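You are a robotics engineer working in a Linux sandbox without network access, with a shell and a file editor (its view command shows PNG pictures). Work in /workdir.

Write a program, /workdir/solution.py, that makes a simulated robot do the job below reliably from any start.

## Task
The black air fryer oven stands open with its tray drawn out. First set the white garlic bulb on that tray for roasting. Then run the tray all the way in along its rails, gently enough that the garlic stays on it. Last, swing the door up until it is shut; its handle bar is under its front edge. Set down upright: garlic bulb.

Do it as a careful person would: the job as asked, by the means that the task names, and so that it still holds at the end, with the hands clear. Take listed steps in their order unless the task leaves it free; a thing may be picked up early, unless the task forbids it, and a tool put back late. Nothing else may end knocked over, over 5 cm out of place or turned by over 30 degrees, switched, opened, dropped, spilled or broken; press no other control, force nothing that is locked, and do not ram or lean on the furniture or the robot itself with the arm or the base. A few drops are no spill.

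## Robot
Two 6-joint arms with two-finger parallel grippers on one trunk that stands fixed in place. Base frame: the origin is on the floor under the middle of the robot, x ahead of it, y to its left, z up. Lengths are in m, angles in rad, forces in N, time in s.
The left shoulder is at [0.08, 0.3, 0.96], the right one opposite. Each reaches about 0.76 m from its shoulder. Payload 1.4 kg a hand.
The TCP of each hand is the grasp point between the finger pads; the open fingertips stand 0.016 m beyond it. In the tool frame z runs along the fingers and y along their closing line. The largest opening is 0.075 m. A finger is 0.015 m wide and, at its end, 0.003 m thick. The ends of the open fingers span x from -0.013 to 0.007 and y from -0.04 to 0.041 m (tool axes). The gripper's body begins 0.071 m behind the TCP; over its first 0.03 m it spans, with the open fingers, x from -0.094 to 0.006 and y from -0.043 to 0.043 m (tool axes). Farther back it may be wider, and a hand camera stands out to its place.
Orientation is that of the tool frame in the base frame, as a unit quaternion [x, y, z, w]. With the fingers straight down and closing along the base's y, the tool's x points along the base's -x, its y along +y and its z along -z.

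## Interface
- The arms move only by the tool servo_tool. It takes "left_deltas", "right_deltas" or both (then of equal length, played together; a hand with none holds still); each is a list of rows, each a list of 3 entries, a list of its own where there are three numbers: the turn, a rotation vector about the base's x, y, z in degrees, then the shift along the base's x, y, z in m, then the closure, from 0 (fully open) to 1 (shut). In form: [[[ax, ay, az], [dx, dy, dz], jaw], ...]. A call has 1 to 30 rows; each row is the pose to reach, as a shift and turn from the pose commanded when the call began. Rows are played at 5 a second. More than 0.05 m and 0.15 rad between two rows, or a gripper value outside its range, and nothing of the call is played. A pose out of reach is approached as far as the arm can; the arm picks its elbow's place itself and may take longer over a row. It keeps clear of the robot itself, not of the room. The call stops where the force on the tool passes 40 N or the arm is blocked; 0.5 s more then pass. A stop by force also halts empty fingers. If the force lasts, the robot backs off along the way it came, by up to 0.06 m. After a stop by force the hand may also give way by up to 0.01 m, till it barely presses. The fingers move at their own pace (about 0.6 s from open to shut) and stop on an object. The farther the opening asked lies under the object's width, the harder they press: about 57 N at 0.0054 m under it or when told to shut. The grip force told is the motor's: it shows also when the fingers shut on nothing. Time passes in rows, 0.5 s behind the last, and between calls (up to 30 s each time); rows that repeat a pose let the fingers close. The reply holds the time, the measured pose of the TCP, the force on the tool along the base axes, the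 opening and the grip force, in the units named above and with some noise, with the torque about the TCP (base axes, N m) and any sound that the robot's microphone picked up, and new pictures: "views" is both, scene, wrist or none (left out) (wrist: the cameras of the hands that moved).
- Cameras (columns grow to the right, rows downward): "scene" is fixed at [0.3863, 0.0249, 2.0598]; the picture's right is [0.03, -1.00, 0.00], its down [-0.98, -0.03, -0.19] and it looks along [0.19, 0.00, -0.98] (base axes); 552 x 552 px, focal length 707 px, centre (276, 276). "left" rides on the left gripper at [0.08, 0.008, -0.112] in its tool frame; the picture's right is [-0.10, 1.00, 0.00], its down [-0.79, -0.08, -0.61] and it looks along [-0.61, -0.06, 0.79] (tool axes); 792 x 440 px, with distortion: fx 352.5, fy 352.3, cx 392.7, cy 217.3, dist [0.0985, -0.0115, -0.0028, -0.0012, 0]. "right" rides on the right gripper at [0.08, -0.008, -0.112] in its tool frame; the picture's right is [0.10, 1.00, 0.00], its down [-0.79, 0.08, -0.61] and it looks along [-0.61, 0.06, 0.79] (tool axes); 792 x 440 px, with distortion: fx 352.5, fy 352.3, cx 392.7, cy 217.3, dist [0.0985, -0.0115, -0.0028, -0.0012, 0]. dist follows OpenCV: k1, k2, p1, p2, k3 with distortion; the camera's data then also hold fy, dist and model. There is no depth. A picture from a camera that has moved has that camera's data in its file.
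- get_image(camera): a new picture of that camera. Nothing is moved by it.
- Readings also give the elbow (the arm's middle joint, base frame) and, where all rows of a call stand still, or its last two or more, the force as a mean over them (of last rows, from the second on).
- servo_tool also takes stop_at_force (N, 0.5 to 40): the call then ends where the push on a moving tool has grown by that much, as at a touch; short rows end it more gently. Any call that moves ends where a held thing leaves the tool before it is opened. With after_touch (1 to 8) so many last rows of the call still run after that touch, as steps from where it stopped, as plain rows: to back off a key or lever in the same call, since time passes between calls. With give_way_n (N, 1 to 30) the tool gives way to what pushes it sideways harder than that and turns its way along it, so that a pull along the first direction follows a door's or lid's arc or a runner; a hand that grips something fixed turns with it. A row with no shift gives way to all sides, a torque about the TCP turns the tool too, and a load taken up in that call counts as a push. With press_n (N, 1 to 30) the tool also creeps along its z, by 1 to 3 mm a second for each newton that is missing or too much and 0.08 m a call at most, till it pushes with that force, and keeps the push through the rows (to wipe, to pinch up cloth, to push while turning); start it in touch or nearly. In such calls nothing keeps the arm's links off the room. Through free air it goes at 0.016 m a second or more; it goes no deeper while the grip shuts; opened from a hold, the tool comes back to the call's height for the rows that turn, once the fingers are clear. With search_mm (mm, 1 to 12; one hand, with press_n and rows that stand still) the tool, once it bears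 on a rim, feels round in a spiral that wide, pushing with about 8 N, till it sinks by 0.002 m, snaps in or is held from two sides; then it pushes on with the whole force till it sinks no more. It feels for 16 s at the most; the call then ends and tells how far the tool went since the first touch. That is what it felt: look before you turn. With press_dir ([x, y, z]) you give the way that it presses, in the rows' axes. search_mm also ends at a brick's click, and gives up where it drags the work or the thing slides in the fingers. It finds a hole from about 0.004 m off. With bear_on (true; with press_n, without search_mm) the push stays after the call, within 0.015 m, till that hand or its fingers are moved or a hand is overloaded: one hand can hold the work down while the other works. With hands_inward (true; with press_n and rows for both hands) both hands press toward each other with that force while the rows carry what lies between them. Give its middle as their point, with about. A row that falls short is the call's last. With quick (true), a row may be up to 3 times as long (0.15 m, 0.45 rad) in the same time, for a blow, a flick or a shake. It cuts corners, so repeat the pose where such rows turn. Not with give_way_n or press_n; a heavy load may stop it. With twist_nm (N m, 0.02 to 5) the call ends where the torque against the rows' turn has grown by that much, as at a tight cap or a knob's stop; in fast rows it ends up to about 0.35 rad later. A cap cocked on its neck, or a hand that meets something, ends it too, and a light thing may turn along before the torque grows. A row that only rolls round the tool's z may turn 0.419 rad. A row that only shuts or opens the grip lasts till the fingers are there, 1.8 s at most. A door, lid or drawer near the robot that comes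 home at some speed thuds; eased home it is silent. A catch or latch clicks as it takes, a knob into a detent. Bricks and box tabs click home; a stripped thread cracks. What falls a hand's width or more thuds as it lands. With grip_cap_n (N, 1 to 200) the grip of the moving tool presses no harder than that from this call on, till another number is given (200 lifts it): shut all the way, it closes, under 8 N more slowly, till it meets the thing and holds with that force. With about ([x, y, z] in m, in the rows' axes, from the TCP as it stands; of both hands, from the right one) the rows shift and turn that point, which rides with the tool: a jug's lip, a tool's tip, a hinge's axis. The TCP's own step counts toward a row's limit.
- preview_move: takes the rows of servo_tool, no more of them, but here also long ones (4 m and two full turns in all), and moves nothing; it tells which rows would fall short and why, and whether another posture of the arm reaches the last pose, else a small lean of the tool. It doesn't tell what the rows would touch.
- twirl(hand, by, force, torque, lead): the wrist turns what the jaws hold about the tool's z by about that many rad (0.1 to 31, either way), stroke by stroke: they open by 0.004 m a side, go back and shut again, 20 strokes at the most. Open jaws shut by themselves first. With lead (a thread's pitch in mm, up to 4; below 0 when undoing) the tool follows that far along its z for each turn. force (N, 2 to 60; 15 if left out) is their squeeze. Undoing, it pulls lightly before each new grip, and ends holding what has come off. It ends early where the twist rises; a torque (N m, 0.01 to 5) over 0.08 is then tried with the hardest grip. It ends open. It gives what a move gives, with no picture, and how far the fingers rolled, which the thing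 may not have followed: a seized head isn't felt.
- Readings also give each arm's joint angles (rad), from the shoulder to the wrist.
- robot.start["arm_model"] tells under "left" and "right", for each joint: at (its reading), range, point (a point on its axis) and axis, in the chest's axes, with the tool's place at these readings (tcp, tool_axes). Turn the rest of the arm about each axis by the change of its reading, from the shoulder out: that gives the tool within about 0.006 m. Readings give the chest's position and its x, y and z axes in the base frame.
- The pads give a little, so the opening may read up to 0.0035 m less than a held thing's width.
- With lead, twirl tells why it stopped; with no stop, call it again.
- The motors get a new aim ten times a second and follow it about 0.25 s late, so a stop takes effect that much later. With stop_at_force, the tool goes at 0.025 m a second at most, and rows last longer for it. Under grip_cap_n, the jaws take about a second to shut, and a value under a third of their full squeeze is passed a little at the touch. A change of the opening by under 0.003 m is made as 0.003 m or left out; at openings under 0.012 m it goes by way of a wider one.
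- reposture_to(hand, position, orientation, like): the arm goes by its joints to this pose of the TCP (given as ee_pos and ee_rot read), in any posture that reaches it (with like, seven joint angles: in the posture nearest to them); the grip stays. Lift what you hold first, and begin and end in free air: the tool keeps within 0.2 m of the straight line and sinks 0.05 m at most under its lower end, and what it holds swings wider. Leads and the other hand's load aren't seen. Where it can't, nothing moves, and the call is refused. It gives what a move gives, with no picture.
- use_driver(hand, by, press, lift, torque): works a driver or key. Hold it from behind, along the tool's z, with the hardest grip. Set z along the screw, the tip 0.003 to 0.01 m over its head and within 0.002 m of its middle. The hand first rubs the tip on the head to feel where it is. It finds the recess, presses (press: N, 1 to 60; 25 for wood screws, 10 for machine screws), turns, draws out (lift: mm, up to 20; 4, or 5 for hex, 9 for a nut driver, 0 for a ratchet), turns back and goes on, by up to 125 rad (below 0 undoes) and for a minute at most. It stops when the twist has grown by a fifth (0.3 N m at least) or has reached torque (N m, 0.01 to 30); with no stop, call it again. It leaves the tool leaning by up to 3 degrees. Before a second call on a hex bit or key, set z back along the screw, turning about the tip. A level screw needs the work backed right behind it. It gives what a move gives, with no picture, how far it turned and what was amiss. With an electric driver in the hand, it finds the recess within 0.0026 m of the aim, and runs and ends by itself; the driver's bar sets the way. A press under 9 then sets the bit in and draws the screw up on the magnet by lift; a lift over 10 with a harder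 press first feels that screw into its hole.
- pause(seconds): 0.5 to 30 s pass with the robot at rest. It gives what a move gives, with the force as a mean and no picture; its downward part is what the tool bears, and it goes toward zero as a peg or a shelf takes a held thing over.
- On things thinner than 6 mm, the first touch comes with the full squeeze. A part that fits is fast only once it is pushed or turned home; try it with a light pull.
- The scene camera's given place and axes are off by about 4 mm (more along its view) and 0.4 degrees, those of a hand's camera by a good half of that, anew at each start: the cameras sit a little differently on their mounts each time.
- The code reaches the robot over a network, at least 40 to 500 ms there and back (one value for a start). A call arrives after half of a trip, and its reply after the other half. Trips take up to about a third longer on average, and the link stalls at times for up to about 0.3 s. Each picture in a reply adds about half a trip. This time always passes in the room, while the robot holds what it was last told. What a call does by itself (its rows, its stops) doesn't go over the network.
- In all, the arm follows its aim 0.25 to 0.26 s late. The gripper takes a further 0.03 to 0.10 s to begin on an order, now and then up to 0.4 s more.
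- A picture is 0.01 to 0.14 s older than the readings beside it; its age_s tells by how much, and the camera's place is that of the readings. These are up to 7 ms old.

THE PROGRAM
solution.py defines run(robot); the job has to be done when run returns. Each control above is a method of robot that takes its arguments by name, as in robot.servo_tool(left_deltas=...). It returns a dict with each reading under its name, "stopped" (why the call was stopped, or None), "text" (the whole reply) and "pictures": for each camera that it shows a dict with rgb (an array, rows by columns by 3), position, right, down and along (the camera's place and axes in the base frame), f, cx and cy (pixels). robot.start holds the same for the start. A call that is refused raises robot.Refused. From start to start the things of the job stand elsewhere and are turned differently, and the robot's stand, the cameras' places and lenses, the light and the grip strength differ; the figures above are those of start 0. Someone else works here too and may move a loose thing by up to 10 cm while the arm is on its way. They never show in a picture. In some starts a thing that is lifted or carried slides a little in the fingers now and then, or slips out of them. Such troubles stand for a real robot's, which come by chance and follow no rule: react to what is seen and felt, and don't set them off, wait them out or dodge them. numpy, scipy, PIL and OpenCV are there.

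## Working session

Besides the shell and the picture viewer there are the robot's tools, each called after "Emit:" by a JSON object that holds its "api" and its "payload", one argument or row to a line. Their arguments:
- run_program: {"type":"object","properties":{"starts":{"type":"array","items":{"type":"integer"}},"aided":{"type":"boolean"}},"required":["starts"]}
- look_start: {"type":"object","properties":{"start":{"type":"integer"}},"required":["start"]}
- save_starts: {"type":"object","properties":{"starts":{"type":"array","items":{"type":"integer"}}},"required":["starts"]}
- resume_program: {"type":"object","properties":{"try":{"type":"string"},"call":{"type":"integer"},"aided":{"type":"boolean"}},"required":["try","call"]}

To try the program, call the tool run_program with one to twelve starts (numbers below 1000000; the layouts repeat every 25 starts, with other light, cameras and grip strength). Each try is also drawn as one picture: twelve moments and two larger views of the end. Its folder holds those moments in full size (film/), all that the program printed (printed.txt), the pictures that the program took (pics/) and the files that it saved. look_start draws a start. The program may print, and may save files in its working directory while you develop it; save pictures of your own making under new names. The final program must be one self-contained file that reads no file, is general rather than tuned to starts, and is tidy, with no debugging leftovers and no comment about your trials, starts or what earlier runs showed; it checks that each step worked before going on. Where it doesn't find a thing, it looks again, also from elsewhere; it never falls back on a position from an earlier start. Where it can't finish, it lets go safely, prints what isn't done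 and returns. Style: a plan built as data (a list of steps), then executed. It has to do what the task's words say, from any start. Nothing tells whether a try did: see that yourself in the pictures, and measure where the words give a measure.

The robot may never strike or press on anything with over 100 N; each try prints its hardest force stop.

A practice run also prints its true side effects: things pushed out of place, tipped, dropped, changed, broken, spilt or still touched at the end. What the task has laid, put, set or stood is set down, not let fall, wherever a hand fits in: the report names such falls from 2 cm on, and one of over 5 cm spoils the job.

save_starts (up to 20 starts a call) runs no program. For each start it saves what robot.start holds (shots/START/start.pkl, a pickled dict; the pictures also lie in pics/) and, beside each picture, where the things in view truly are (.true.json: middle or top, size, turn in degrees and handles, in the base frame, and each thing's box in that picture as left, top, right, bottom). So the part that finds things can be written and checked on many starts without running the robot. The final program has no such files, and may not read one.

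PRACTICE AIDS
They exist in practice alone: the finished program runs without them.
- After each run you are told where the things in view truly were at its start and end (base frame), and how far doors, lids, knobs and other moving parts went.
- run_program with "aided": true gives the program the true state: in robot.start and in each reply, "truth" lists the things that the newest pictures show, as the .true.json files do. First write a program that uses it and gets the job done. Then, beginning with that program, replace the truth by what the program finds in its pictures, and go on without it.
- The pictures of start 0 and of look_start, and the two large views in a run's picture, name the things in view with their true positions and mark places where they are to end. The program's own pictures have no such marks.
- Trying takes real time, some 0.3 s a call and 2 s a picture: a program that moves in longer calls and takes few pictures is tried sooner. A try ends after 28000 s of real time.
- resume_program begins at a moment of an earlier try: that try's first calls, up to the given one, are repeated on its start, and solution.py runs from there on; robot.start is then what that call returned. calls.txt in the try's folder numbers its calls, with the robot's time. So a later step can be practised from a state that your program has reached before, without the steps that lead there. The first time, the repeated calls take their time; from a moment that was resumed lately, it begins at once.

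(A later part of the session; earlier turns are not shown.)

```bash
cd /workdir/dev; ls; wc -l p*.py; cat build.py; cat p1_base.py
```

```text
a1.py
a10.py
a11.py
a12.py
a13.py
a2.py
a3.py
a4.py
a5.py
a6.py
a7.py
a8.py
a9.py
build.py
c1.py
c2.py
c3.py
c4.py
c5.py
c6.py
c7.py
crop.py
dbg.py
e1.py
e2.py
e3.py
e4.py
e5.py
e6.py
e7.py
e8.py
e9.py
e9a.py
errs.pkl
fits.pkl
kin.py
lay.py
lg.py
lg2.py
lg3.py
lib0.py
mont.py
mv.py
p1_base.py
p2_v1.py
p2_v2.py
p2_vision.py
p3_hand.py
p3_v3.py
p3_v4.py
p3_v5.py
p4_plan.py
p4_v3.py
p5_old.py
p5_steps.py
p5_v2.py
p5_v3.py
p5_v4.py
p5_v5.py
p5_v6.py
pn.pkl
scene_eval.pkl
sm.sh
t1.py
t10.py
t11.py
t12.py
t13.py
t14.py
t15.py
t16.py
t17.py
t18.py
t19.py
t2.py
t20.py
t21.py
t22.py
t23.py
t24.py
t25.py
t26.py
t27.py
t28.py
t3.py
t4.py
t5.py
t6.py
t7.py
t8.py
t9.py
tv.py
vis0.py
wrist.pkl
wrist2.pkl
   160 p1_base.py
   331 p2_v1.py
   356 p2_v2.py
   361 p2_vision.py
   260 p3_hand.py
   193 p3_v3.py
   241 p3_v4.py
   250 p3_v5.py
   187 p4_plan.py
   175 p4_v3.py
   273 p5_old.py
   382 p5_steps.py
   322 p5_v2.py
   359 p5_v3.py
   365 p5_v4.py
   373 p5_v5.py
   375 p5_v6.py
  4963 total
import sys,re
# build.py [final] parts...
args=sys.argv[1:];final=args[:1]==['final'];args=args[final:]
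parts=args or ['p1_base.py','p2_vision.py','p3_hand.py','p4_plan.py','p5_steps.py']
s=''.join(open('/workdir/dev/'+p).read().rstrip()+'\n\n\n' for p in parts).rstrip()+'\n'
if final: s=''.join(l for l in s.splitlines(True) if not l.rstrip().endswith('#dbg'))
else: s+=open('/workdir/dev/dbg.py').read()
open('/workdir/solution.py','w').write(s);compile(s,'s','exec');print(len(s.splitlines()),'lines')
"""Set the garlic on the air fryer's tray, run the tray in and shut the door.

The scene camera gives the layout. The hands are read several degrees and
millimetres off, so before each fine move a hand's own camera corrects it: its
turn from the kitchen's straight edges, its place from the outline of the oven
or of the garlic.
"""
from collections import namedtuple
from copy import copy
from dataclasses import dataclass, field, replace
from itertools import cycle, product

import cv2
import numpy as np
from scipy import ndimage
from scipy.optimize import least_squares, minimize
from scipy.spatial.transform import Rotation

X, Y, Z = np.eye(3)

# Sizes of the things (m). Oven axes: from the counter under the middle of the
# hinge, x into the oven, y to the left, z up.
COUNTER_Z, COUNTER_EDGE, COUNTER_END = 0.914, -0.299, -0.56
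HINGE_Z = 0.020
DOOR_OPEN = np.radians(81.8)
DOOR_LENGTH, DOOR_HALF_WIDTH = 0.254, 0.174
DOOR_INNER, DOOR_OUTER = -0.003, 0.008
WINDOW_TOP, WINDOW_HALF_WIDTH = 0.224, 0.144
BAR_ALONG, BAR_OUT, BAR_HALF_LENGTH, BAR_RADIUS = 0.2363, 0.043, 0.0995, 0.0065
TRAY_FRONT, TRAY_DEPTH, TRAY_HALF_WIDTH, TRAY_TRAVEL = -0.148, 0.243, 0.1525, 0.17
TRAY_BOTTOM, TRAY_FLOOR, TRAY_RIM = 0.076, 0.079, 0.094
OVEN_DEPTH, OVEN_HALF_WIDTH, OVEN_HEIGHT = 0.33, 0.182, 0.39
GARLIC_RINGS = np.array([[0.012, 0.0], [0.025, 0.013], [0.024, 0.028],
                         [0.0065, 0.044], [0.003, 0.057]])
GARLIC_WAIST = 0.021
GARLIC_TILTS = np.arange(60, 125, 16)  # degrees from upright: from lying on its belly to leaning on its stem

FULL_OPENING = 0.075
GRIP_FORCE = 20
CAMERA = np.array([0.08, 0.0, -0.112])

# The edges of a finger that its camera sees, in tool axes, y from the pad's face.
FINGER_LINES = ([[0.0037, 0.0047, 0.018], [0.0037, 0.0076, -0.002], [0.0037, 0.019, -0.032],
                 [0.0037, 0.026, -0.049], [0.0037, 0.025, -0.058]],
                [[-0.0113, 0.0, 0.01], [-0.0382, 0.0, -0.03]])


Pose = namedtuple("Pose", "position axes")
Bulb = namedtuple("Bulb", "waist axis match", defaults=(Z, 0.0))


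class Trouble(Exception):
    """A step that cannot be completed."""


def unit(v):
    return v / np.linalg.norm(v, axis=-1, keepdims=True)


def dot(a, b):
    return (a * b).sum(-1)


def turn(vector):
    return Rotation.from_rotvec(vector).as_matrix()


def turn_vector(matrix):
    return Rotation.from_matrix(matrix).as_rotvec()


def mean_pose(poses):
    positions, axes = zip(*poses)
    return Pose(np.mean(positions, 0), Rotation.from_matrix(np.array(axes)).mean().as_matrix())


def grid(*axes):
    return np.stack(np.meshgrid(*axes, indexing="ij"), -1).reshape(-1, len(axes))


def span(limit, step):
    return step * np.arange(-round(limit / step), round(limit / step) + 1)


def heading(v):
    return np.degrees(np.arctan2(v[1], v[0]))


def attitude(yaw, pitch, roll=0.0):
    """Tool axes for fingers that point along yaw and down by pitch (degrees)."""
    angles = np.stack(np.broadcast_arrays(yaw, pitch, roll), -1)
    return Rotation.from_euler("ZYX", angles, degrees=True).as_matrix() @ np.array([-Z, Y, X]).T


def tipped_axis(way, tilt):
    """The axis of a garlic that is tilted toward this heading (degrees)."""
    return attitude(way, tilt - 90)[..., 2]


def tilt_of(axis):
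    return np.degrees(np.arccos(np.clip(axis[..., 2], -1, 1)))


def waist_height(tilt):
    """How high the middle of a garlic's waist lies when it rests tilted so (degrees)."""
    radii, heights = GARLIC_RINGS.T
    return max(radii * np.sin(np.radians(tilt)) - (heights - GARLIC_WAIST) * np.cos(np.radians(tilt)))


def finger_shape(side, opening):
    """Corners of one finger, in tool axes."""
    return np.array([[x, side * (opening / 2 + t), z]
                     for z, back, thickness in ((0.016, 0.005, 0.004), (0.0, 0.018, 0.007), (-0.05, 0.052, 0.026),
                                                (-0.068, 0.052, 0.025))
                     for x in (0.005, -back) for t in (0.0, thickness)])


@dataclass
class Oven:
    origin: np.ndarray
    yaw: float = 0.0
    door: float = DOOR_OPEN
    tray_in: float = 0.0

    @property
    def axes(self):
        return turn(self.yaw * Z)

    def world(self, points):
        return self.origin + np.asarray(points, float) @ self.axes.T

    def local(self, points):
        return (np.asarray(points, float) - self.origin) @ self.axes

    def on_door(self, along, y, out, angle=None):
        """The point so far up the door from its hinge and out from its plane."""
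        angle = self.door if angle is None else angle
        s, c = np.sin(angle), np.cos(angle)
        return self.world(np.transpose([-along * s - out * c, y, HINGE_Z + along * c - out * s]))

    def on_tray(self, back, y, z):
        """The point so far behind the tray's front rim."""
        return self.world([TRAY_FRONT + self.tray_in + back, y, z])

    def floor_at(self, point):
        """The height of what lies under a point: the tray, the open door or the counter."""
        x, y, _ = self.local(point)
        if 0 < x - TRAY_FRONT - self.tray_in < TRAY_DEPTH and abs(y) < TRAY_HALF_WIDTH:
            return COUNTER_Z + TRAY_FLOOR
        if -DOOR_LENGTH < x < 0 and abs(y) < DOOR_HALF_WIDTH:
            return self.on_door(-x, y, DOOR_INNER)[2]
        return COUNTER_Z

    def resting(self, eye, seen):
        """Where on a line of sight the waist of a garlic rests."""
        points = (eye + (seen - eye) * (COUNTER_Z + GARLIC_WAIST + height - eye[2]) / (seen[2] - eye[2])
                  for height in np.linspace(TRAY_FLOOR, 0, 80))
        return next(point for point in points if point[2] - GARLIC_WAIST < self.floor_at(point) + 1e-4)
```

```bash
cd /workdir/dev; cat p2_vision.py
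```

```text
# ---------------------------------------------------------------- pictures

def sample(image, pixels):
    return ndimage.map_coordinates(image, [pixels[..., 1], pixels[..., 0]], order=1)


def gradient(image, blur):
    return [ndimage.gaussian_filter(image, blur, order=order) * blur for order in ((0, 1), (1, 0))]


def whiteness(rgb):
    """High on the garlic; low on the yellow stone and on everything dark."""
    return rgb[..., 2] - 0.55 * rgb[..., 1]


def yellowness(rgb):
    return np.log((rgb[..., 1] + 8) / (rgb[..., 2] + 8))


def redness(rgb):
    return np.log((rgb[..., 0] + 8) / (rgb[..., 1] + 8))


class View:
    """A picture with its camera."""

    def __init__(self, picture):
        self.rgb = np.asarray(picture["rgb"], np.float32)
        self.grey = np.log(self.rgb.mean(2) + 20)
        self.eye = np.array(picture["position"], float)
        axes = np.array([picture[key] for key in ("right", "down", "along")]).T
        self.axes = Rotation.from_matrix(axes).as_matrix()
        self.focal = np.array([picture["f"], picture.get("fy", picture["f"])])
        self.centre = np.array([picture["cx"], picture["cy"]])
        self.lens = np.array(picture.get("dist", np.zeros(5)), float)
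        self.free = np.ones(self.grey.shape, np.float32)

    def project(self, points):
        local = (np.asarray(points) - self.eye) @ self.axes
        depth = np.maximum(local[..., 2], 1e-3)
        x, y = local[..., 0] / depth, local[..., 1] / depth
        r = np.minimum(x * x + y * y, 3.0)
        k1, k2, p1, p2, k3 = self.lens
        gain = 1 + r * (k1 + r * (k2 + r * k3))
        bent = [x * gain + 2 * p1 * x * y + p2 * (r + 2 * x * x),
                y * gain + 2 * p2 * x * y + p1 * (r + 2 * y * y)]
        return np.stack(bent, -1) * self.focal + self.centre

    def rays(self, pixels):
        flat = (np.reshape(pixels, (-1, 1, 2)) - self.centre) / self.focal
        flat = cv2.undistortPoints(flat, np.eye(3), self.lens).reshape(-1, 2)
        return unit(np.c_[flat, np.ones(len(flat))]) @ self.axes.T

    def hide(self, points, margin=9):
        """Leave the convex outline of these points out of all fits."""
        pixels = np.clip(self.project(points), -5000, 5000).astype(np.int32)
        outline = cv2.convexHull(pixels)
        cv2.fillConvexPoly(self.free, outline, 0.0)
        cv2.polylines(self.free, [outline], True, 0.0, 2 * margin)

    def agrees_with(self, other):
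        change = ndimage.gaussian_filter(self.grey - other.grey, 2)
        note('agree', np.abs(change - np.median(change)).mean())  #dbg
        return np.abs(change - np.median(change)).mean() < 0.035

    def move(self, rotation, about, shift):
        self.axes = rotation @ self.axes
        self.eye = about + rotation @ (self.eye - about) + shift


class Plan:
    """The scene picture redrawn from straight above, true to scale at one height."""
    STEP = 0.002

    def __init__(self, view, height):
        self.xs = np.arange(0.3, 1.05, self.STEP)
        self.ys = np.arange(-0.7, 0.65, self.STEP)
        self.points = grid(self.xs, self.ys, [height]).reshape(len(self.xs), -1, 3)
        pixels = view.project(self.points).astype(np.float32)
        self.rgb = cv2.remap(view.rgb, pixels, None, cv2.INTER_LINEAR, borderMode=cv2.BORDER_REPLICATE)
        self.seen = sample(view.free, pixels) > 0.5


def edge_pieces(view, edges):
    """Straight edges (end, end, weight) cut into the pieces that the picture shows, six points each."""
    points, tangents, weights = [], [], []
    for a, b, weight in edges:
        pieces = max(1, round(np.linalg.norm(b - a) / 0.03))
        for piece in a + (np.arange(6 * pieces) + 0.5).reshape(-1, 6, 1) / (6 * pieces) * (b - a):
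            pixels = view.project(piece)
            if sample(view.free, pixels).min() > 0.5:
                points.append(piece)
                tangents.append(unit(view.project(piece + 1e-3 * unit(b - a)) - pixels))
                weights.append(weight / pieces)
    return np.array(points), np.array(tangents), np.array(weights)


def align_edges(view, edges, reach, step):
    """The shift, within reach, that lays the edges on the picture, and how well they then match."""
    points, tangents, weights = edge_pieces(view, edges)
    shift, limits = np.zeros(3), np.asarray(reach, float)
    if len(points) < 4:
        return shift, 0.0
    pixels_per_metre = view.focal[0] / np.linalg.norm(points - view.eye, axis=-1).mean()
    for _ in range(3):
        du, dv = (slope * view.free for slope in gradient(view.grey, max(1.0, 0.7 * step * pixels_per_metre)))
        shifts = shift + grid(*[span(limit, step) for limit in limits])
        pixels = view.project(points + shifts[:, None, None])
        across = sample(du, pixels) * tangents[..., 1] - sample(dv, pixels) * tangents[..., 0]
        match = np.abs((across / (np.abs(across) + 0.06)).mean(2)) @ weights / weights.sum()
        best = np.argmax(match - 0.03 * (shifts ** 2).sum(1) / np.max(reach) ** 2)
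        shift, limits, step = shifts[best], 1.6 * step * (limits > 0), 0.4 * step
    return shift, match[best]


def finger_edges(opening):
    """The edges of both fingers that their own camera sees, in tool axes."""
    edges = []
    for side in (-1, 1):
        for line in FINGER_LINES:
            points = (np.array(line) + opening / 2 * Y) * [1, side, 1]
            edges += [(a, b, 1.0) for a, b in zip(points, points[1:])]
    return edges


def tube_edges(a, b, radius, eye, weight):
    side = radius * unit(np.cross(b - a, a - eye))
    return [(a + side, b + side, weight), (a - side, b - side, weight)]


def handle_edges(oven, eye):
    ends = (-BAR_HALF_LENGTH, BAR_HALF_LENGTH)
    edges = tube_edges(*(oven.on_door(BAR_ALONG, 0.85 * y, BAR_OUT) for y in ends), BAR_RADIUS, eye, 2.0)
    for y in ends:
        post = (oven.on_door(BAR_ALONG, y, out) for out in (DOOR_OUTER + 0.006, BAR_OUT - 0.008))
        edges += tube_edges(*post, BAR_RADIUS, eye, 1.0)
    return edges


def door_end_edges(oven):
    corners = [oven.on_door(DOOR_LENGTH, side * DOOR_HALF_WIDTH, out)
               for side, out in ((-1, DOOR_INNER), (1, DOOR_INNER), (1, DOOR_OUTER), (-1, DOOR_OUTER))]
    return [(corners[i - 1], corners[i], weight) for i, weight in enumerate((0.5, 1.5, 0.5, 1.5))]


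def tray_front_edges(oven, eye):
    corners = [oven.on_tray(0.005, side * TRAY_HALF_WIDTH, z)
               for side, z in ((-1, TRAY_RIM), (1, TRAY_RIM), (1, TRAY_BOTTOM), (-1, TRAY_BOTTOM))]
    return [(corners[i - 1], corners[i], weight) for i, weight in enumerate((0.5, 1.0, 0.5, 1.0))]


def front_edges(oven, eye):
    return handle_edges(oven, eye) + door_end_edges(oven) + tray_front_edges(oven, eye)


def door_plan_edges(oven):
    """The edges of the open door and of its window that show from above."""
    def at(along, y):
        return oven.on_door(along, y, DOOR_INNER)
    edges = []
    for top, half in ((DOOR_LENGTH, DOOR_HALF_WIDTH), (WINDOW_TOP, WINDOW_HALF_WIDTH)):
        edges.append((at(top, -half), at(top, half), 2.0))
        edges += [(at(0.15, y), at(top, y), 1.0) for y in (-half, half)]
    return edges


def best_oven(view, guesses, edges_of, reach):
    """Of these guesses, each shifted within reach, the one whose edges show best; None if none shows well."""
    best, best_match = None, 0.47
    for oven in guesses:
        edges = edges_of(oven)
        if edge_pieces(view, edges)[2].sum() > 0.4 * sum(weight for *_, weight in edges):
            shift, match = align_edges(view, edges, (reach, reach, 0), reach / 8)
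            if match > best_match:
                best, best_match = replace(oven, origin=oven.origin + shift), match
    return best


def find_oven_from_above(view):
    """The open oven in the scene picture, or None."""
    plan = Plan(view, COUNTER_Z + 0.055)
    red = ndimage.uniform_filter(plan.rgb[..., 0], 3)
    dark = np.clip(0.65 - red / np.percentile(red[plan.seen], 75), -0.3, 0.3)
    dark = (dark * plan.seen)[::2, ::2].astype(np.float32)
    offsets = grid(span(0.3, 2 * plan.STEP), span(0.3, 2 * plan.STEP), [0.0])
    side = round(np.sqrt(len(offsets)))
    candidates = []
    for yaw in np.radians(span(24, 3)):
        x, y, _ = (offsets @ turn(yaw * Z)).T
        x, y = x + DOOR_LENGTH * np.sin(DOOR_OPEN), np.abs(y) - DOOR_HALF_WIDTH
        depth = np.minimum(x, -y)
        kernel = (np.sign(depth) * (np.abs(depth) < 0.028) * (x < 0.2)).reshape(side, side)
        match = cv2.filter2D(dark, -1, kernel.astype(np.float32), borderType=cv2.BORDER_CONSTANT)
        x, y, _ = plan.points[::2, ::2][np.unravel_index(match.argmax(), match.shape)]
        candidates.append((match.max(), yaw, np.array([x, y, COUNTER_Z])))
    _, rough_yaw, origin = max(candidates, key=lambda c: c[0])
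    front = Oven(origin, rough_yaw).world(-0.22 * X)
    guesses = [Oven(front + 0.22 * turn(yaw * Z) @ X, yaw) for yaw in rough_yaw + np.radians(span(4, 0.5))]
    return best_oven(view, guesses, door_plan_edges, 0.016)


def find_oven_from_front(view):
    """The open oven in a picture from a hand's camera, or None."""
    guesses = map(Oven, grid(np.arange(0.6, 1.0, 0.06), span(0.42, 0.06), [COUNTER_Z]))
    return best_oven(view, guesses, lambda oven: door_plan_edges(oven) + front_edges(oven, view.eye), 0.034)


def room_tilt(view, oven, doubt):
    """The turn that lays the picture's straight lines along the room's axes or, near the door, along the door's."""
    grey = (255 * (view.rgb.mean(2) / 255) ** 0.7).astype(np.uint8)
    lines = cv2.createLineSegmentDetector().detect(grey)[0]
    a, b = np.reshape([] if lines is None else lines, (-1, 2, 2)).astype(float).transpose(1, 0, 2)
    length = np.linalg.norm(b - a, axis=1)
    keep = (length > 22) & (sample(view.free, (3 * a + b) / 4) * sample(view.free, (a + 3 * b) / 4) > 0.5)
    if keep.sum() < 6:
        return np.zeros(3)
    a, b, weight = view.rays(a[keep]), view.rays(b[keep]), np.minimum(length[keep] - 20, 120) / 40
    normals = unit(np.cross(a, b))
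    door = oven.on_door(*grid(np.linspace(0, DOOR_LENGTH, 20), span(DOOR_HALF_WIDTH, 0.015), [0, 0.02, 0.04]).T)
    off_door = (unit(a + b) @ unit(door - view.eye).T).max(1) < np.cos(2 * doubt)
    directions = np.c_[oven.axes, oven.axes @ turn(-oven.door * Y)]
    barred = np.outer(off_door, [0, 0, 0, 1, 1, 1])

    def misfit(vectors):
        return (np.abs(normals @ np.swapaxes(turn(vectors), -1, -2) @ directions) + barred).min(-1)

    tilts = grid(*[span(3 * doubt, doubt / 4)] * 3)
    votes = np.exp(-(misfit(tilts) / 0.015) ** 2) @ weight
    best = tilts[np.argmax(votes - 0.5 * (tilts ** 2).sum(1) / doubt ** 2)]
    for width in (0.02, 0.01):
        def residuals(v):
            return np.r_[np.sqrt(weight) * np.tanh(misfit(v) / width), 0.5 * v / doubt]
        best = least_squares(residuals, best).x
    return best


def garlic_outline(view, waist, axis):
    """Points along the garlic's outline in the picture, with their outward normals."""
    u = unit(np.cross(axis, [0.3, 0.9, 0.1]))
    angles = np.linspace(0, 2 * np.pi, 24, endpoint=False)
    circle = np.outer(np.cos(angles), u) + np.outer(np.sin(angles), np.cross(axis, u))
    radii, heights = GARLIC_RINGS.T[:, :, None, None]
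    rings = view.project(waist + radii * circle + (heights - GARLIC_WAIST) * axis).astype(np.float32)
    body, stem = (cv2.convexHull(part.reshape(-1, 2)).reshape(-1, 2) for part in (rings[:4], rings[3:]))
    spacing = cv2.arcLength(body, True) / 70
    points, normals = [], []
    for hull, other in ((body, stem), (stem, body)):
        sides = np.roll(hull, -1, 0) - hull
        ends = np.cumsum(np.linalg.norm(sides, axis=1))
        walked = np.arange(spacing / 2, ends[-1], spacing)
        index = np.searchsorted(ends[:-1], walked)
        along = unit(sides[index])
        on_hull = hull[index] + sides[index] - along * (ends[index] - walked)[:, None]
        outward = along[:, ::-1] * [1, -1]
        outer = [cv2.pointPolygonTest(other, tuple(p), False) < 0 for p in (on_hull + outward).tolist()]
        points.append(on_hull[outer])
        normals.append(outward[outer])
    return np.concatenate(points), np.concatenate(normals)


def outline_matcher(view, blur):
    """Rates outlines by how much paler than stone, or lighter than shade, they are inside,
    and by how well the picture's edges run along them."""
    free = 1 - ndimage.binary_dilation(ndimage.uniform_filter(redness(view.rgb), 3) > 0.8, iterations=4).view(np.uint8)
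    slopes = gradient(yellowness(view.rgb), blur) + gradient(-np.log(view.rgb[..., 2] + 10), blur)

    def match(points, normals):
        (u, v), (yellow_u, yellow_v, dark_u, dark_v) = normals.T, (sample(slope, points) for slope in slopes)
        darker, lengthwise = dark_u * u + dark_v * v, np.abs(dark_u * v - dark_v * u)
        step = np.maximum(yellow_u * u + yellow_v * v, 0.2 * darker - 0.01 * blur)
        edge = (np.abs(darker) - lengthwise) / (np.abs(darker) + lengthwise + 0.02)
        return ((0.7 * step / (np.abs(step) + 0.035) + 0.35 * edge) * sample(free, points)).mean(-1)
    return match


def place_outlines(view, near, reach, axes):
    """For each way that the garlic might lie, about where near a place it best fits the picture."""
    matcher = outline_matcher(view, 2.5)
    distance = np.linalg.norm(near - view.eye)
    middle = view.project(near)
    slides = grid(*[span(reach / distance * view.focal[0], 3.0)] * 2)
    scales = np.exp(span(min(reach / distance, 0.2), 0.05))
    bulbs = []
    for axis in axes:
        points, normals = garlic_outline(view, near, axis)
        match = np.array([matcher(middle + scale * (points[::2] - middle) + slides[:, None], normals[::2])
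                          for scale in scales])
        scale, slide = np.unravel_index(match.argmax(), match.shape)
        waist = view.eye + view.rays(middle + slides[slide])[0] * distance / scales[scale]
        bulbs.append(Bulb(waist, axis, match.max()))
    return bulbs


def polish(view, bulbs):
    """These poses of the garlic, each shifted till its outline fits best."""
    matcher = outline_matcher(view, 1.5)
    polished = []
    for bulb in bulbs:
        result = minimize(lambda shift: -matcher(*garlic_outline(view, bulb.waist + 0.002 * shift, bulb.axis)),
                          np.zeros(3), method="Nelder-Mead",
                          options={"initial_simplex": np.eye(4, 3), "xatol": 0.1, "fatol": 2e-3, "maxfev": 80})
        polished.append(Bulb(bulb.waist + 0.002 * result.x, bulb.axis, -result.fun))
    return polished


def fit_garlic(view, expected, reach):
    """The garlic in a picture, within reach of where it is expected."""
    return polish(view, place_outlines(view, expected.waist, reach, [expected.axis]))[0]


def best_fit(bulbs):
    return max(bulbs, key=lambda bulb: bulb.match, default=None)


def fit_lie(views, near, reach):
    """How the garlic lies, from three pictures; its place is by the first of them, its match by the worst."""
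    axes = np.vstack([Z, tipped_axis(*grid(np.arange(0, 360, 10), GARLIC_TILTS).T)])
    rough = [place_outlines(view, near, reach, axes) for view in views]
    ranked = np.argsort([-sum(bulb.match for bulb in bulbs) for bulbs in zip(*rough)])
    fits = [polish(view, [bulbs[i] for i in {0, *ranked[:12]}]) for view, bulbs in zip(views, rough)]

    def merit(bulbs):
        return np.cbrt(np.prod([max(bulb.match, 0) for bulb in bulbs])) + 0.015 * (bulbs[0].axis[2] == 1)

    note('lies', [(int(tilt_of(b[0].axis).round()), int(heading(b[0].axis).round()), round(float(merit(b)), 3)) for b in sorted(zip(*fits), key=merit)[:-4:-1]])  #dbg
    best = max(zip(*fits), key=merit)
    return best[0]._replace(match=min(bulb.match for bulb in best))


def find_garlic(view, oven):
    """The garlic, seen from above on the oven or on the counter to its right, or None."""
    plan = Plan(view, COUNTER_Z + GARLIC_WAIST)
    offsets = grid(span(0.04, plan.STEP), span(0.04, plan.STEP))
    radius, angle = np.hypot(*offsets.T), np.arctan2(*offsets.T)
    side = round(np.sqrt(len(offsets)))

    def mean(image, where):
        return cv2.filter2D(image, -1, (where / where.sum()).reshape(side, side).astype(np.float32))

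    white, yellow = whiteness(plan.rgb), yellowness(plan.rgb)
    contrasts = []
    for direction in np.radians(np.arange(0, 360, 45)):
        sector = np.cos(angle - direction) > np.cos(np.pi / 8)
        contrasts.append(mean(white, sector & (radius > 0.006) & (radius < 0.022))
                         - mean(white, sector & (radius > 0.03) & (radius < 0.04)))
    pale = np.clip((np.percentile(yellow[plan.seen], 75) - mean(yellow, radius < 0.02)) / 0.15, 0, 1)
    x, y, _ = np.moveaxis(oven.local(plan.points), -1, 0)
    allowed = plan.seen & (y < DOOR_HALF_WIDTH) & (x > -0.32) & ((x < 0.1) | (y < -0.25))
    match = np.sort(contrasts, 0)[1:5].mean(0) / np.percentile(plan.rgb[plan.seen][:, 1], 75) * pale * allowed
    peaks = (match == ndimage.maximum_filter(match, 21)) & (match > 0.06)
    places = plan.points[peaks][np.argsort(-match[peaks])[:5]]
    found = best_fit(fit_garlic(view, Bulb(oven.resting(view.eye, place)), 0.01) for place in places)
    return found and found._replace(waist=oven.resting(view.eye, found.waist))


def find_berries(view):
    """Where red fruit lies on the counter."""
    plan = Plan(view, COUNTER_Z + 0.018)
    red = ndimage.binary_opening((redness(plan.rgb) > 0.9) & plan.seen, iterations=3)
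    labels, count = ndimage.label(red)
    return [plan.points[labels == label].mean(0) for label in range(1, count + 1)]
```

```bash
cd /workdir/dev; cat p3_hand.py p4_plan.py
```

```text
# ---------------------------------------------------------------- hands

def block(low, high, count):
    return grid(*[np.linspace(*limits, n) for *limits, n in zip(low, high, count)])


def hand_shape(opening):
    """Points on the fingers, the gripper's body, the camera and the wrist, in tool axes."""
    fingers = np.concatenate([finger_shape(side, opening).reshape(4, 4, 3) for side in (-1, 1)], 1)
    return np.concatenate([fingers.reshape(-1, 3), (fingers[1] + fingers[2]) / 2,
                           block((-0.094, -0.043, -0.1), (0.006, 0.043, -0.071), (3, 4, 2)),
                           block((0.03, 0, -0.115), (0.06, 0, -0.115), (2, 1, 1)),
                           block((0.08, -0.02, -0.126), (0.106, 0.02, -0.108), (2, 3, 2)),
                           block((-0.085, -0.04, -0.26), (0.0, 0.04, -0.13), (2, 3, 5))])


def posture_axes(angles):
    """The tool's axes at the arm's angles that Hand.posture gives."""
    way, forearm, bend, swing, roll = np.moveaxis(angles, -1, 0)
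    wrist = Rotation.from_euler("YZX", np.stack([forearm + bend, swing, roll], -1), degrees=True).as_matrix()
    return turn(np.radians(way)[..., None] * Z) @ wrist @ attitude(0, 0)


class Hand:
    """One arm, moved in the scene camera's frame with the errors of its readings taken out.

    The errors are those of the six joints, and a further turn and shift of the tool.
    A Kalman filter learns them from what the hand's camera sees.
    """
    WRIST = np.array([-0.044, 0.0, -0.166])
    WRIST_LINK = 0.074
    LIMITS = np.array([[-140, -180, -69, -72, -114], [140, 180, 98, 72, 114]])
    DOUBTS = np.r_[np.radians([1.5, 4, 4.5, 5, 2.5, 3, 0.3, 0.3, 0.3]), 0.01, 0.01, 0.003]
    TURN_DRIFT = np.radians(np.repeat([0, 0.4, 0], [6, 3, 3]))
    SHIFT_DRIFT = np.repeat([0, 0.003], [9, 3])

    def __init__(self, robot, name):
        self.robot, self.name, self.reply = robot, name, robot.start
        self.aim = self.home = self.reading
        self.closure = 0.0
        joints = np.array(robot.start["arm_model"][name]["point"]) + robot.start["chest position"]
        self.column = np.r_[joints[0, :2], joints[1, 2]]
        self.shoulder_out = np.linalg.norm(joints[1] - self.column)
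        self.length = np.linalg.norm(joints[3] - joints[1]) + np.linalg.norm(joints[4] - joints[3])
        view = View(robot.start["pictures"][name])
        view.move(self.aim.axes.T, self.aim.position, -self.aim.position)
        self.mount = -align_edges(view, finger_edges(self.opening), (0.007, 0.007, 0.009), 0.001)[0]
        self.forget()

    @property
    def reading(self):
        return Pose(np.array(self.reply[f"{self.name}_ee_pos"]),
                    Rotation.from_quat(self.reply[f"{self.name}_ee_rot"]).as_matrix())

    @property
    def pose(self):
        position, axes = self.reading
        twist = self.errors @ self.levers(position, axes, position)
        return Pose(position + twist[3:], turn(twist[:3]) @ axes)

    @property
    def position(self):
        return self.pose.position

    @property
    def axes(self):
        return self.pose.axes

    @property
    def lag(self):
        return self.aim.position - self.reading.position

    @property
    def opening(self):
        return self.reply[f"{self.name}_gripper_width"]

    def holds(self, least_width):
        return self.opening > least_width and self.reply[f"{self.name}_grip_force"] > 3

    # ---- the arm's geometry

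    def as_read(self, position, axes):
        read = Pose(position, axes)
        for _ in range(2):
            twist = self.errors @ self.levers(*read, read.position)
            read = Pose(position - twist[..., 3:], turn(-twist[..., :3]) @ axes)
        return read

    def posture(self, position, axes):
        """How much farther the arm could stretch at these commands, and its angles in degrees:
        its heading, the forearm's pitch, and the wrist's bend, swing and roll."""
        wrist = position + axes @ self.WRIST - self.column
        outward = unit(wrist * [1, 1, 0])
        side, fingers = np.cross(Z, outward), axes[..., 2]
        link = unit(fingers - side * dot(side, fingers)[..., None])
        under = np.cross(side, link)
        arm = wrist - self.WRIST_LINK * link - self.shoulder_out * outward
        stretch = np.linalg.norm(arm, axis=-1)
        forearm = np.arccos(np.minimum(stretch / self.length, 1)) - np.arcsin(arm[..., 2] / stretch)
        angles = [np.arctan2(outward[..., 1], outward[..., 0]), forearm,
                  np.arctan2(-link[..., 2], dot(link, outward)) - forearm, np.arcsin(dot(side, fingers)),
                  np.arctan2(-dot(axes[..., 1], under), dot(axes[..., 0], under))]
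        return self.length - stretch, np.degrees(np.stack(angles, -1))

    def levers(self, position, axes, point):
        """For each error, how it turns the tool at these commands and shifts a point that rides with it."""
        way, forearm, bend, _, _ = np.moveaxis(self.posture(position, axes)[1], -1, 0)
        link, wrist = attitude(way, forearm + bend), position + axes @ self.WRIST
        side, bend_at = link[..., 1], wrist - self.WRIST_LINK * link[..., 2]
        elbow = bend_at - self.length / 2 * attitude(way, forearm)[..., 2]
        hinges = [(Z, self.column), (side, self.column), (side, elbow), (side, bend_at),
                  (link[..., 0], wrist), (axes[..., 2], wrist), (X, position), (Y, position), (Z, position)]
        levers = np.zeros((*np.shape(way), 12, 6))
        levers[..., 9:, 3:] = np.eye(3)
        for index, (axis, place) in enumerate(hinges):
            levers[..., index, :3], levers[..., index, 3:] = axis, np.cross(axis, point - place)
        return levers

    def spare_reach(self, position, axes):
        """How much farther the arm could stretch at these poses; far below zero where the wrist can't bend so."""
        spare, angles = self.posture(*self.as_read(position, axes))
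        return np.where(((self.LIMITS[0] < angles) & (angles < self.LIMITS[1])).all(-1), spare, -1.0)

    def within_reach(self, aim, least_spare=0.004):
        position, axes = aim
        for _ in range(6):
            spare, angles = self.posture(position, axes)
            axes = posture_axes((angles + np.clip(angles, *self.LIMITS)) / 2)
            position = position - max(least_spare - spare, 0) * unit((position - self.column) * [1, 1, 0])
        return Pose(position, axes)

    # ---- moving

    def play(self, aims, **options):
        """Command these poses, one a row. True if the arm got through them."""
        aims = self.path(map(self.within_reach, aims), 0.24, 0.72)
        for first in range(0, len(aims), 30):
            part = aims[first:first + 30]
            rows = [[np.degrees(turn_vector(aim.axes @ self.aim.axes.T)).tolist(),
                     (aim.position - self.aim.position).tolist(), self.closure] for aim in part]
            self.reply = self.robot.servo_tool(**{f"{self.name}_deltas": rows}, **options)
            self.aim = part[-1]
            if self.reply["stopped"] or "out of reach" in self.reply["text"]:
                self.settle()
                return False
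        return True

    def settle(self):
        """Where the command is in doubt: let the arm come to rest, and count on from there."""
        self.reply = self.robot.pause(seconds=2.5)
        note('SETTLE', mm(self.lag))  #dbg
        self.aim = self.reading

    def path(self, goals, speed, turn_speed=0.6):
        """Commands, five a second, that lead through these goals."""
        aims, start = [], self.aim
        for goal in goals:
            shift, twist = goal.position - start.position, turn_vector(goal.axes @ start.axes.T)
            unfold = np.radians(self.posture(*goal)[1][1] - self.posture(*start)[1][1])
            seconds = max(np.linalg.norm(shift) / speed, max(np.linalg.norm(twist), 1.5 * abs(unfold)) / turn_speed)
            rows = int(np.ceil(max(5 * seconds, 1)))
            aims += [Pose(start.position + part * shift, turn(part * twist) @ start.axes)
                     for part in np.arange(1, rows + 1) / rows]
            start = goal
        return aims

    def go(self, *poses, speed=0.15):
        """Move through poses in straight lines.

        Lest the arm swing, it keeps short of its full stretch, and start, corners and stop are rounded off.
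        """
        aims = self.path([self.as_read(*pose) for pose in poses], speed)
        aims = self.path([self.within_reach(aim, 0.02) for aim in aims], 1.5 * speed)
        aims = [self.aim] * 2 + aims + aims[-1:] * 2
        return self.play(map(mean_pose, zip(aims, aims[1:], aims[2:])))

    def nudge(self, shift, twist=np.zeros(3), speed=0.05):
        """Move on from the commanded pose, keeping the lead that overcomes the joints' friction."""
        goal = Pose(self.aim.position + shift, turn(twist) @ self.aim.axes)
        return self.play(self.path([goal], speed))

    def ease(self, position, axes, within=0.003):
        """Bring the tool itself, which trails its command, to a pose close by.

        It closes in from one side, since the joints stick when they have to turn back.
        """
        for _ in range(4):
            shift, twist = position - self.position, turn_vector(axes @ self.axes.T)
            distance = np.linalg.norm(shift)
            if distance < within or np.linalg.norm(self.lag) > 0.02:
                break
            if distance > 0.015:
                self.nudge(shift * (1 - 0.007 / distance), twist)
            else:
                self.nudge(shift, twist * (np.linalg.norm(twist) > 0.06))

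    def grip(self, opening, force=GRIP_FORCE, rows=3):
        """Move the fingers, evenly over some rows."""
        for closure in np.linspace(self.closure, 1 - opening / FULL_OPENING, rows + 1)[1:]:
            self.closure = float(closure)
            self.play([self.aim], grip_cap_n=force)

    # ---- seeing

    def hide_in(self, view):
        """Leave the whole arm out of the scene picture's fits."""
        shape = self.position + hand_shape(self.opening) @ self.axes.T
        for part in (shape[:40], shape[40:64], shape[64:78], shape[78:]):
            view.hide(part, 4)
        wrist = self.position + self.axes @ self.WRIST
        view.hide(np.concatenate([end + block([-0.04] * 3, [0.04] * 3, [2] * 3)
                                  for end in (wrist, self.reply[f"{self.name}_elbow"])]), 4)

    def look(self):
        """A picture that agrees with the one before it: the readings don't show when the hand still swings."""
        views = []
        while len(views) < 2 or (len(views) < 7 and not views[-1].agrees_with(views[-2])):
            self.play([self.aim], views="wrist")
            views.append(self.view())
        if len(views) > 2: note('SWINGS', len(views))  #dbg
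        return views[-1]

    def view(self):
        """The picture just taken by the hand's camera, placed as well as is now known."""
        position, axes = self.reading
        view = View(self.reply["pictures"][self.name])
        view.move(np.eye(3), position, axes @ self.mount)
        for part in (finger_shape(-1, self.opening), finger_shape(1, self.opening),
                     block((-0.09, -0.05, -0.1), (0.006, 0.05, -0.062), (2, 2, 2))):
            view.hide(position + part @ axes.T, 5)
        view.move(self.axes @ axes.T, position, self.position - position)
        return view

    def correct(self, levers, miss, noise, drift=0.0):
        """One step of the filter: what these levers make of the errors is off by miss."""
        doubts = self.doubts + np.eye(12) * drift ** 2
        gain = doubts @ levers @ np.linalg.inv(levers.T @ doubts @ levers + noise)
        self.errors, self.doubts = self.errors + gain @ miss, doubts - gain @ levers.T @ doubts

    def forget(self):
        """Go back to what is known before any look: the fingertips are near their readings, but not their turn."""
        self.errors, self.doubts = np.zeros(12), np.diag(self.DOUBTS ** 2)
        levers = self.levers(*self.home, self.home.position)[:, 3:] * (self.SHIFT_DRIFT == 0)[:, None]
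        self.correct(levers, np.zeros(3), 0.004 ** 2 * np.eye(3))

    def place(self, seen, expected, depth_doubt):
        """Take in that what the camera seems to see at one place is at another."""
        position, axes = self.reading
        depth = depth_doubt * (seen - position - axes @ CAMERA)
        self.correct(self.levers(position, axes, seen)[:, 3:], expected - seen,
                     0.001 ** 2 * np.eye(3) + np.outer(depth, depth), self.SHIFT_DRIFT)

    def level(self, oven, guess=None):
        """Correct the hand's turn by the straight lines in the picture just taken, which is then given."""
        view, levers = guess or self.view(), self.levers(*self.reading, self.position)[:, :3]
        doubt = max(np.sqrt(np.diag(levers.T @ self.doubts @ levers).max()), np.radians(2))
        miss = turn_vector(turn(room_tilt(view, oven, doubt)) @ view.axes @ self.view().axes.T)
        note('level', self.name, 'doubt', np.degrees(doubt), 'miss', np.degrees(miss).round(1))  #dbg
        self.correct(levers, miss, np.radians(0.3) ** 2 * np.eye(3), self.TURN_DRIFT)
        return self.view()
# ---------------------------------------------------------------- planning

Spot = namedtuple("Spot", "floor axis price")
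Grip = namedtuple("Grip", "holds pitches width force")
Carry = namedtuple("Carry", "merit room hand grip hold pick_axes goal put_axes")

# Where the garlic's waist may lie in the hand, at which pitches of the hand, the least opening
# that holds it, and the squeeze. Shallow holds let the camera under the hand clear the counter
# with a flatter hand, which reaches farther. The tapering top gives hold enough only for dragging.
BY_WAIST = Grip(np.array([[-0.002, 0, 0.005], [0.003, 0, 0.008], [0.006, 0, 0.011]]),
                np.r_[24:46:2.0, 46:134:4.0], 0.036, 20)
BY_TOP = Grip(np.array([[0.025, 0, 0.018], [0.029, 0, 0.021]]), np.r_[20:29:2.0], 0.008, 6)
PUT_PITCHES = np.r_[0:20:4.0, 20:46:2.0, 46:90:4.0]
# Moves are rated by the room (m) that they leave, less prices for what else is wrong with them.
AMPLE, SCANT, BARE, HOPELESS = 0.014, 0.006, -0.004, -0.015


def box_distance(coordinates, low, high):
    beyond = [np.maximum(a - values, values - b) for values, a, b in zip(coordinates, low, high)]
    return np.sqrt(sum(np.maximum(part, 0) ** 2 for part in beyond)) + np.minimum(np.maximum.reduce(beyond), 0)


def standoff(axes):
    """From a grasp back to the place where the hand waits and looks."""
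    fingers = axes[..., 2]
    return -0.1 * unit(np.concatenate([fingers[..., :2], np.minimum(fingers[..., 2:], -0.6)], -1))


def merit_of(room):
    return room + 3 * np.minimum(room - SCANT, 0)


def cheapest(spots, least_price):
    spots = sorted(spots, key=lambda spot: spot.price)[:8]
    return [spot._replace(price=least_price + spot.price - spots[0].price) for spot in spots]


@dataclass
class Kitchen:
    """What has been seen, and the room that it leaves for a hand."""
    oven: Oven = None
    garlic: Bulb = None
    berries: list = field(default_factory=list)

    def clearance(self, points):
        """How far points are from the things around; floors may be passed more closely."""
        oven = self.oven
        x, y, z = np.ascontiguousarray(np.moveaxis(oven.local(points), -1, 0), np.float32)
        both_sides = (x, np.abs(y), z)
        sin, cos = float(np.sin(oven.door)), float(np.cos(oven.door))
        by_door = ((z - HINGE_Z) * cos - x * sin, np.abs(y), (HINGE_Z - z) * sin - x * cos)
        front = TRAY_FRONT + oven.tray_in
        back, side = front + TRAY_DEPTH, TRAY_HALF_WIDTH
        distances = [
            box_distance((x, z), (COUNTER_EDGE, -9), (9, 0)) + 0.006,
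            box_distance(both_sides, (front, -9, 0.03), (back, side, TRAY_FLOOR)) + 0.006,
            box_distance(both_sides, (front, -9, 0.03), (front + 0.01, side, TRAY_RIM)),
            box_distance(both_sides, (front, side - 0.01, 0.03), (back, side, TRAY_RIM)),
            box_distance(by_door, (0, -9, DOOR_INNER), (DOOR_LENGTH, DOOR_HALF_WIDTH, DOOR_OUTER + 0.008)),
            box_distance(by_door, (0, -9, 0), (DOOR_LENGTH, BAR_HALF_LENGTH + 0.01, 0.06)),
            box_distance(both_sides, (0, -9, -9), (OVEN_DEPTH, OVEN_HALF_WIDTH, OVEN_HEIGHT)),
            y - COUNTER_END]
        distances += [np.sqrt((x - a) ** 2 + (y - b) ** 2 + (z - c) ** 2) - 0.024
                      for a, b, c in map(oven.local, self.berries)]
        return np.minimum.reduce(distances)

    def room(self, hand, position, axes):
        """The least of the clearance and the spare reach on the way into these grasps, up to AMPLE."""
        room = np.minimum(0.7 * hand.spare_reach(position, axes), AMPLE)
        for part in (0, 0.25, 0.5):
            open_ = room > HOPELESS
            points = ((position + part * standoff(axes))[open_][:, None]
                      + hand_shape(FULL_OPENING) @ np.swapaxes(axes[open_], -1, -2))
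            room[open_] = np.minimum(room[open_], self.clearance(points).min(-1, initial=AMPLE))
        return room

    def grasps(self, hand, waist, pitches, yaws, holds=BY_WAIST.holds[:1]):
        """Tool axes at these pitches and yaws off the arm's heading; for each hold, their room and merit."""
        pitch, yaw = grid(pitches, yaws).T
        axes = attitude(heading(waist - hand.column) + yaw, pitch)
        room = np.array([self.room(hand, waist - axes @ hold, axes) for hold in holds])
        return axes, room, merit_of(room) - 2e-5 * (np.abs(yaw) + np.abs(pitch - 42))

    def tray_spots(self):
        return [Spot(self.oven.on_tray(back, y, TRAY_FLOOR), Z, 0.03 * np.hypot(back - 0.1, 0.5 * y))
                for back, y in product((0.052, 0.065, 0.08, 0.095), span(0.1, 0.05))]

    def counter_floors(self):
        """The free places on the counter beside the door, a safe way from its edge."""
        around = 0.035 * attitude(np.arange(0, 360, 30), 0)[..., 2] + 0.035 * Z
        floors = self.oven.world(grid(COUNTER_EDGE + np.arange(0.07, 0.14, 0.02), np.arange(-0.45, -0.24, 0.02), [0]))
        return [floor for floor in floors if self.clearance(floor + around).min() > 0.02]

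    def relay_spots(self, left):
        """Where the left hand, which reaches the tray best, can take over the upright garlic."""
        spots = []
        for floor in self.counter_floors():
            merit = self.grasps(left, floor + GARLIC_WAIST * Z, [34, 40], span(36, 12))[2]
            spots.append(Spot(floor, Z, -merit.reshape(2, -1).max(1).mean() - 0.03 * self.oven.local(floor)[0]))
        return cheapest(spots, 0.008)

    def nearer_spots(self, right):
        """Where a garlic that stands too far off to be lifted may be dragged to."""
        floors = self.garlic.waist - GARLIC_WAIST * Z - 0.05 * attitude(span(60, 15), 0)[..., 2]
        merits = [self.grasps(right, floor + GARLIC_WAIST * Z, [30, 34, 38], span(24, 8))[2].max() for floor in floors]
        return cheapest([Spot(floor, Z, -merit) for floor, merit in zip(floors, merits)], 0.005)

    def righting_spots(self, right):
        """Where and how a tipped garlic has to lie for the right hand to reach over it and turn it upright."""
        spots = []
        for floor, side in product(self.counter_floors(), (-1, 1)):
            yaws = side * np.array([104, 110, 116])
            merit = self.grasps(right, floor + GARLIC_WAIST * Z, [110, 118, 126], yaws)[2]
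            axis = tipped_axis(heading(floor - right.column) + yaws[1], tilt_of(self.garlic.axis))
            spots.append(Spot(floor, axis, -np.maximum(merit, -0.02).mean()))
        return cheapest(spots, 0.02)

    def best_carry(self, hand, spots, grip):
        """The grasp and the spot that leave the most room, and the garlic most nearly as it is wanted there."""
        best, holds = Carry(-np.inf, -np.inf, *[None] * 6), grip.holds
        pick_axes, pick_room, pick_merit = self.grasps(hand, self.garlic.waist, grip.pitches, span(128, 8), holds)
        held = self.garlic.axis @ pick_axes
        swing = np.linalg.norm(turn_vector(pick_axes @ hand.axes.T), axis=1)
        pick_merit -= 0.006 * held[:, 1] ** 2 + 0.008 * np.clip(swing, 0.1, 0.4) + holds[:, 2:]
        pick_merit[pick_room <= HOPELESS] = -np.inf
        picks = np.flatnonzero(pick_room.max(0) > HOPELESS)
        for floor, axis, price in spots if len(picks) else ():
            yaws = span(45, 9) if axis is Z else span(96, 8)
            put_axes, put_room, put_merit = self.grasps(hand, floor + GARLIC_WAIST * Z, PUT_PITCHES, yaws, holds)
            lies = np.einsum("jab,ib->ija", put_axes, held[picks])
            lean = np.abs(tilt_of(lies) - tilt_of(axis))
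            astray = np.degrees(np.arccos(np.clip(lies @ axis, -1, 1)))
            wrong = 2e-4 * (astray + lean) + 0.004 * np.maximum(lean - 18, 0) + price
            merit = pick_merit[:, picks, None] + put_merit[:, None] - wrong
            hold, pick, put = np.unravel_index(merit.argmax(), merit.shape)
            if merit.max() > best.merit:
                goal = Bulb(floor + waist_height(tilt_of(lies[pick, put])) * Z, lies[pick, put])
                best = Carry(merit.max(), min(pick_room[hold, picks[pick]], put_room[hold, put]),
                             hand, grip, holds[hold], pick_axes[picks[pick]], goal, put_axes[put])
        return best

    def next_carry(self, hands, left, right):
        """Onto the tray if that can be done well at once; else a step toward it, on the counter."""
        def best(spots, grip=BY_WAIST):
            return max((self.best_carry(hand, spots, grip) for hand in hands), key=lambda carry: carry.merit)

        relays = self.relay_spots(left)
        if tilt_of(self.garlic.axis) > 30:
            carries = [best(relays), best(self.righting_spots(right))]
        else:
            carries = [best(self.tray_spots())]
            if all(np.linalg.norm((spot.floor - self.garlic.waist)[:2]) > 0.02 for spot in relays[:2]):
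                carries.append(best(relays))
            if max(carry.room for carry in carries) < 0.004:
                carries.append(best(self.nearer_spots(right), BY_TOP))
        return max(carries, key=lambda carry: carry.merit)

    def lookouts(self, hand, spread):
        """How well the hand's camera can see the garlic from two sides so far apart (degrees), and the two poses."""
        waist = self.garlic.waist
        back, yaw = grid([0, 0.02, 0.04], span(80, 8)).T
        axes = attitude(heading(waist - hand.column) + yaw, 45 - 250 * back)
        positions = waist + 0.06 * Z - (0.11 + back)[:, None] * unit(axes[..., 2] * [1, 1, 0])
        shape = positions[:, None] + hand_shape(FULL_OPENING) @ np.swapaxes(axes, -1, -2)
        sight_lines = np.linspace(waist, positions + axes @ CAMERA, 12)[3:]
        usable = np.flatnonzero((hand.spare_reach(positions, axes) > 0.01) & (self.clearance(shape).min(1) > 0.02)
                                & (self.clearance(sight_lines).min(0) > 0.015))
        pairs = [(-abs(yaw[b] - yaw[a] - spread) - 0.1 * abs(yaw[a] + yaw[b]) / 8 - 250 * (back[a] + back[b]), a, b)
                 for a, b in product(usable, usable) if yaw[a] <= yaw[b]]
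        merit, *pair = max(pairs, default=[-np.inf])
        return merit, [Pose(positions[i], axes[i]) for i in pair]

    def way(self, hand, start, goal, margin, held=None):
        """Poses from start to goal, lifted as far as the things on the way need."""
        positions = np.linspace(start.position, goal.position, 13)
        axes = posture_axes(np.linspace(hand.posture(*start)[1], hand.posture(*goal)[1], len(positions)))
        shape = hand_shape(hand.opening)
        if held is not None:
            shape = np.concatenate([shape, held + 0.025 * unit(grid(*[[-1, 0.01, 1]] * 3))])
        shape = shape @ np.swapaxes(axes, -1, -2)
        rises = np.arange(0, 0.13, 0.005)
        gaps = np.array([self.clearance((positions + rise * Z)[:, None] + shape).min(1) for rise in rises])
        rise = rises[(np.minimum(gaps, margin) - 0.01 * rises[:, None]).argmax(0)]
        heights = positions[:, 2] + rise
        needed = ndimage.maximum_filter(np.where(rise > 0, heights, 0), 5)
        positions[:, 2] = np.maximum(heights, needed)
        return list(map(Pose, positions, axes))
```

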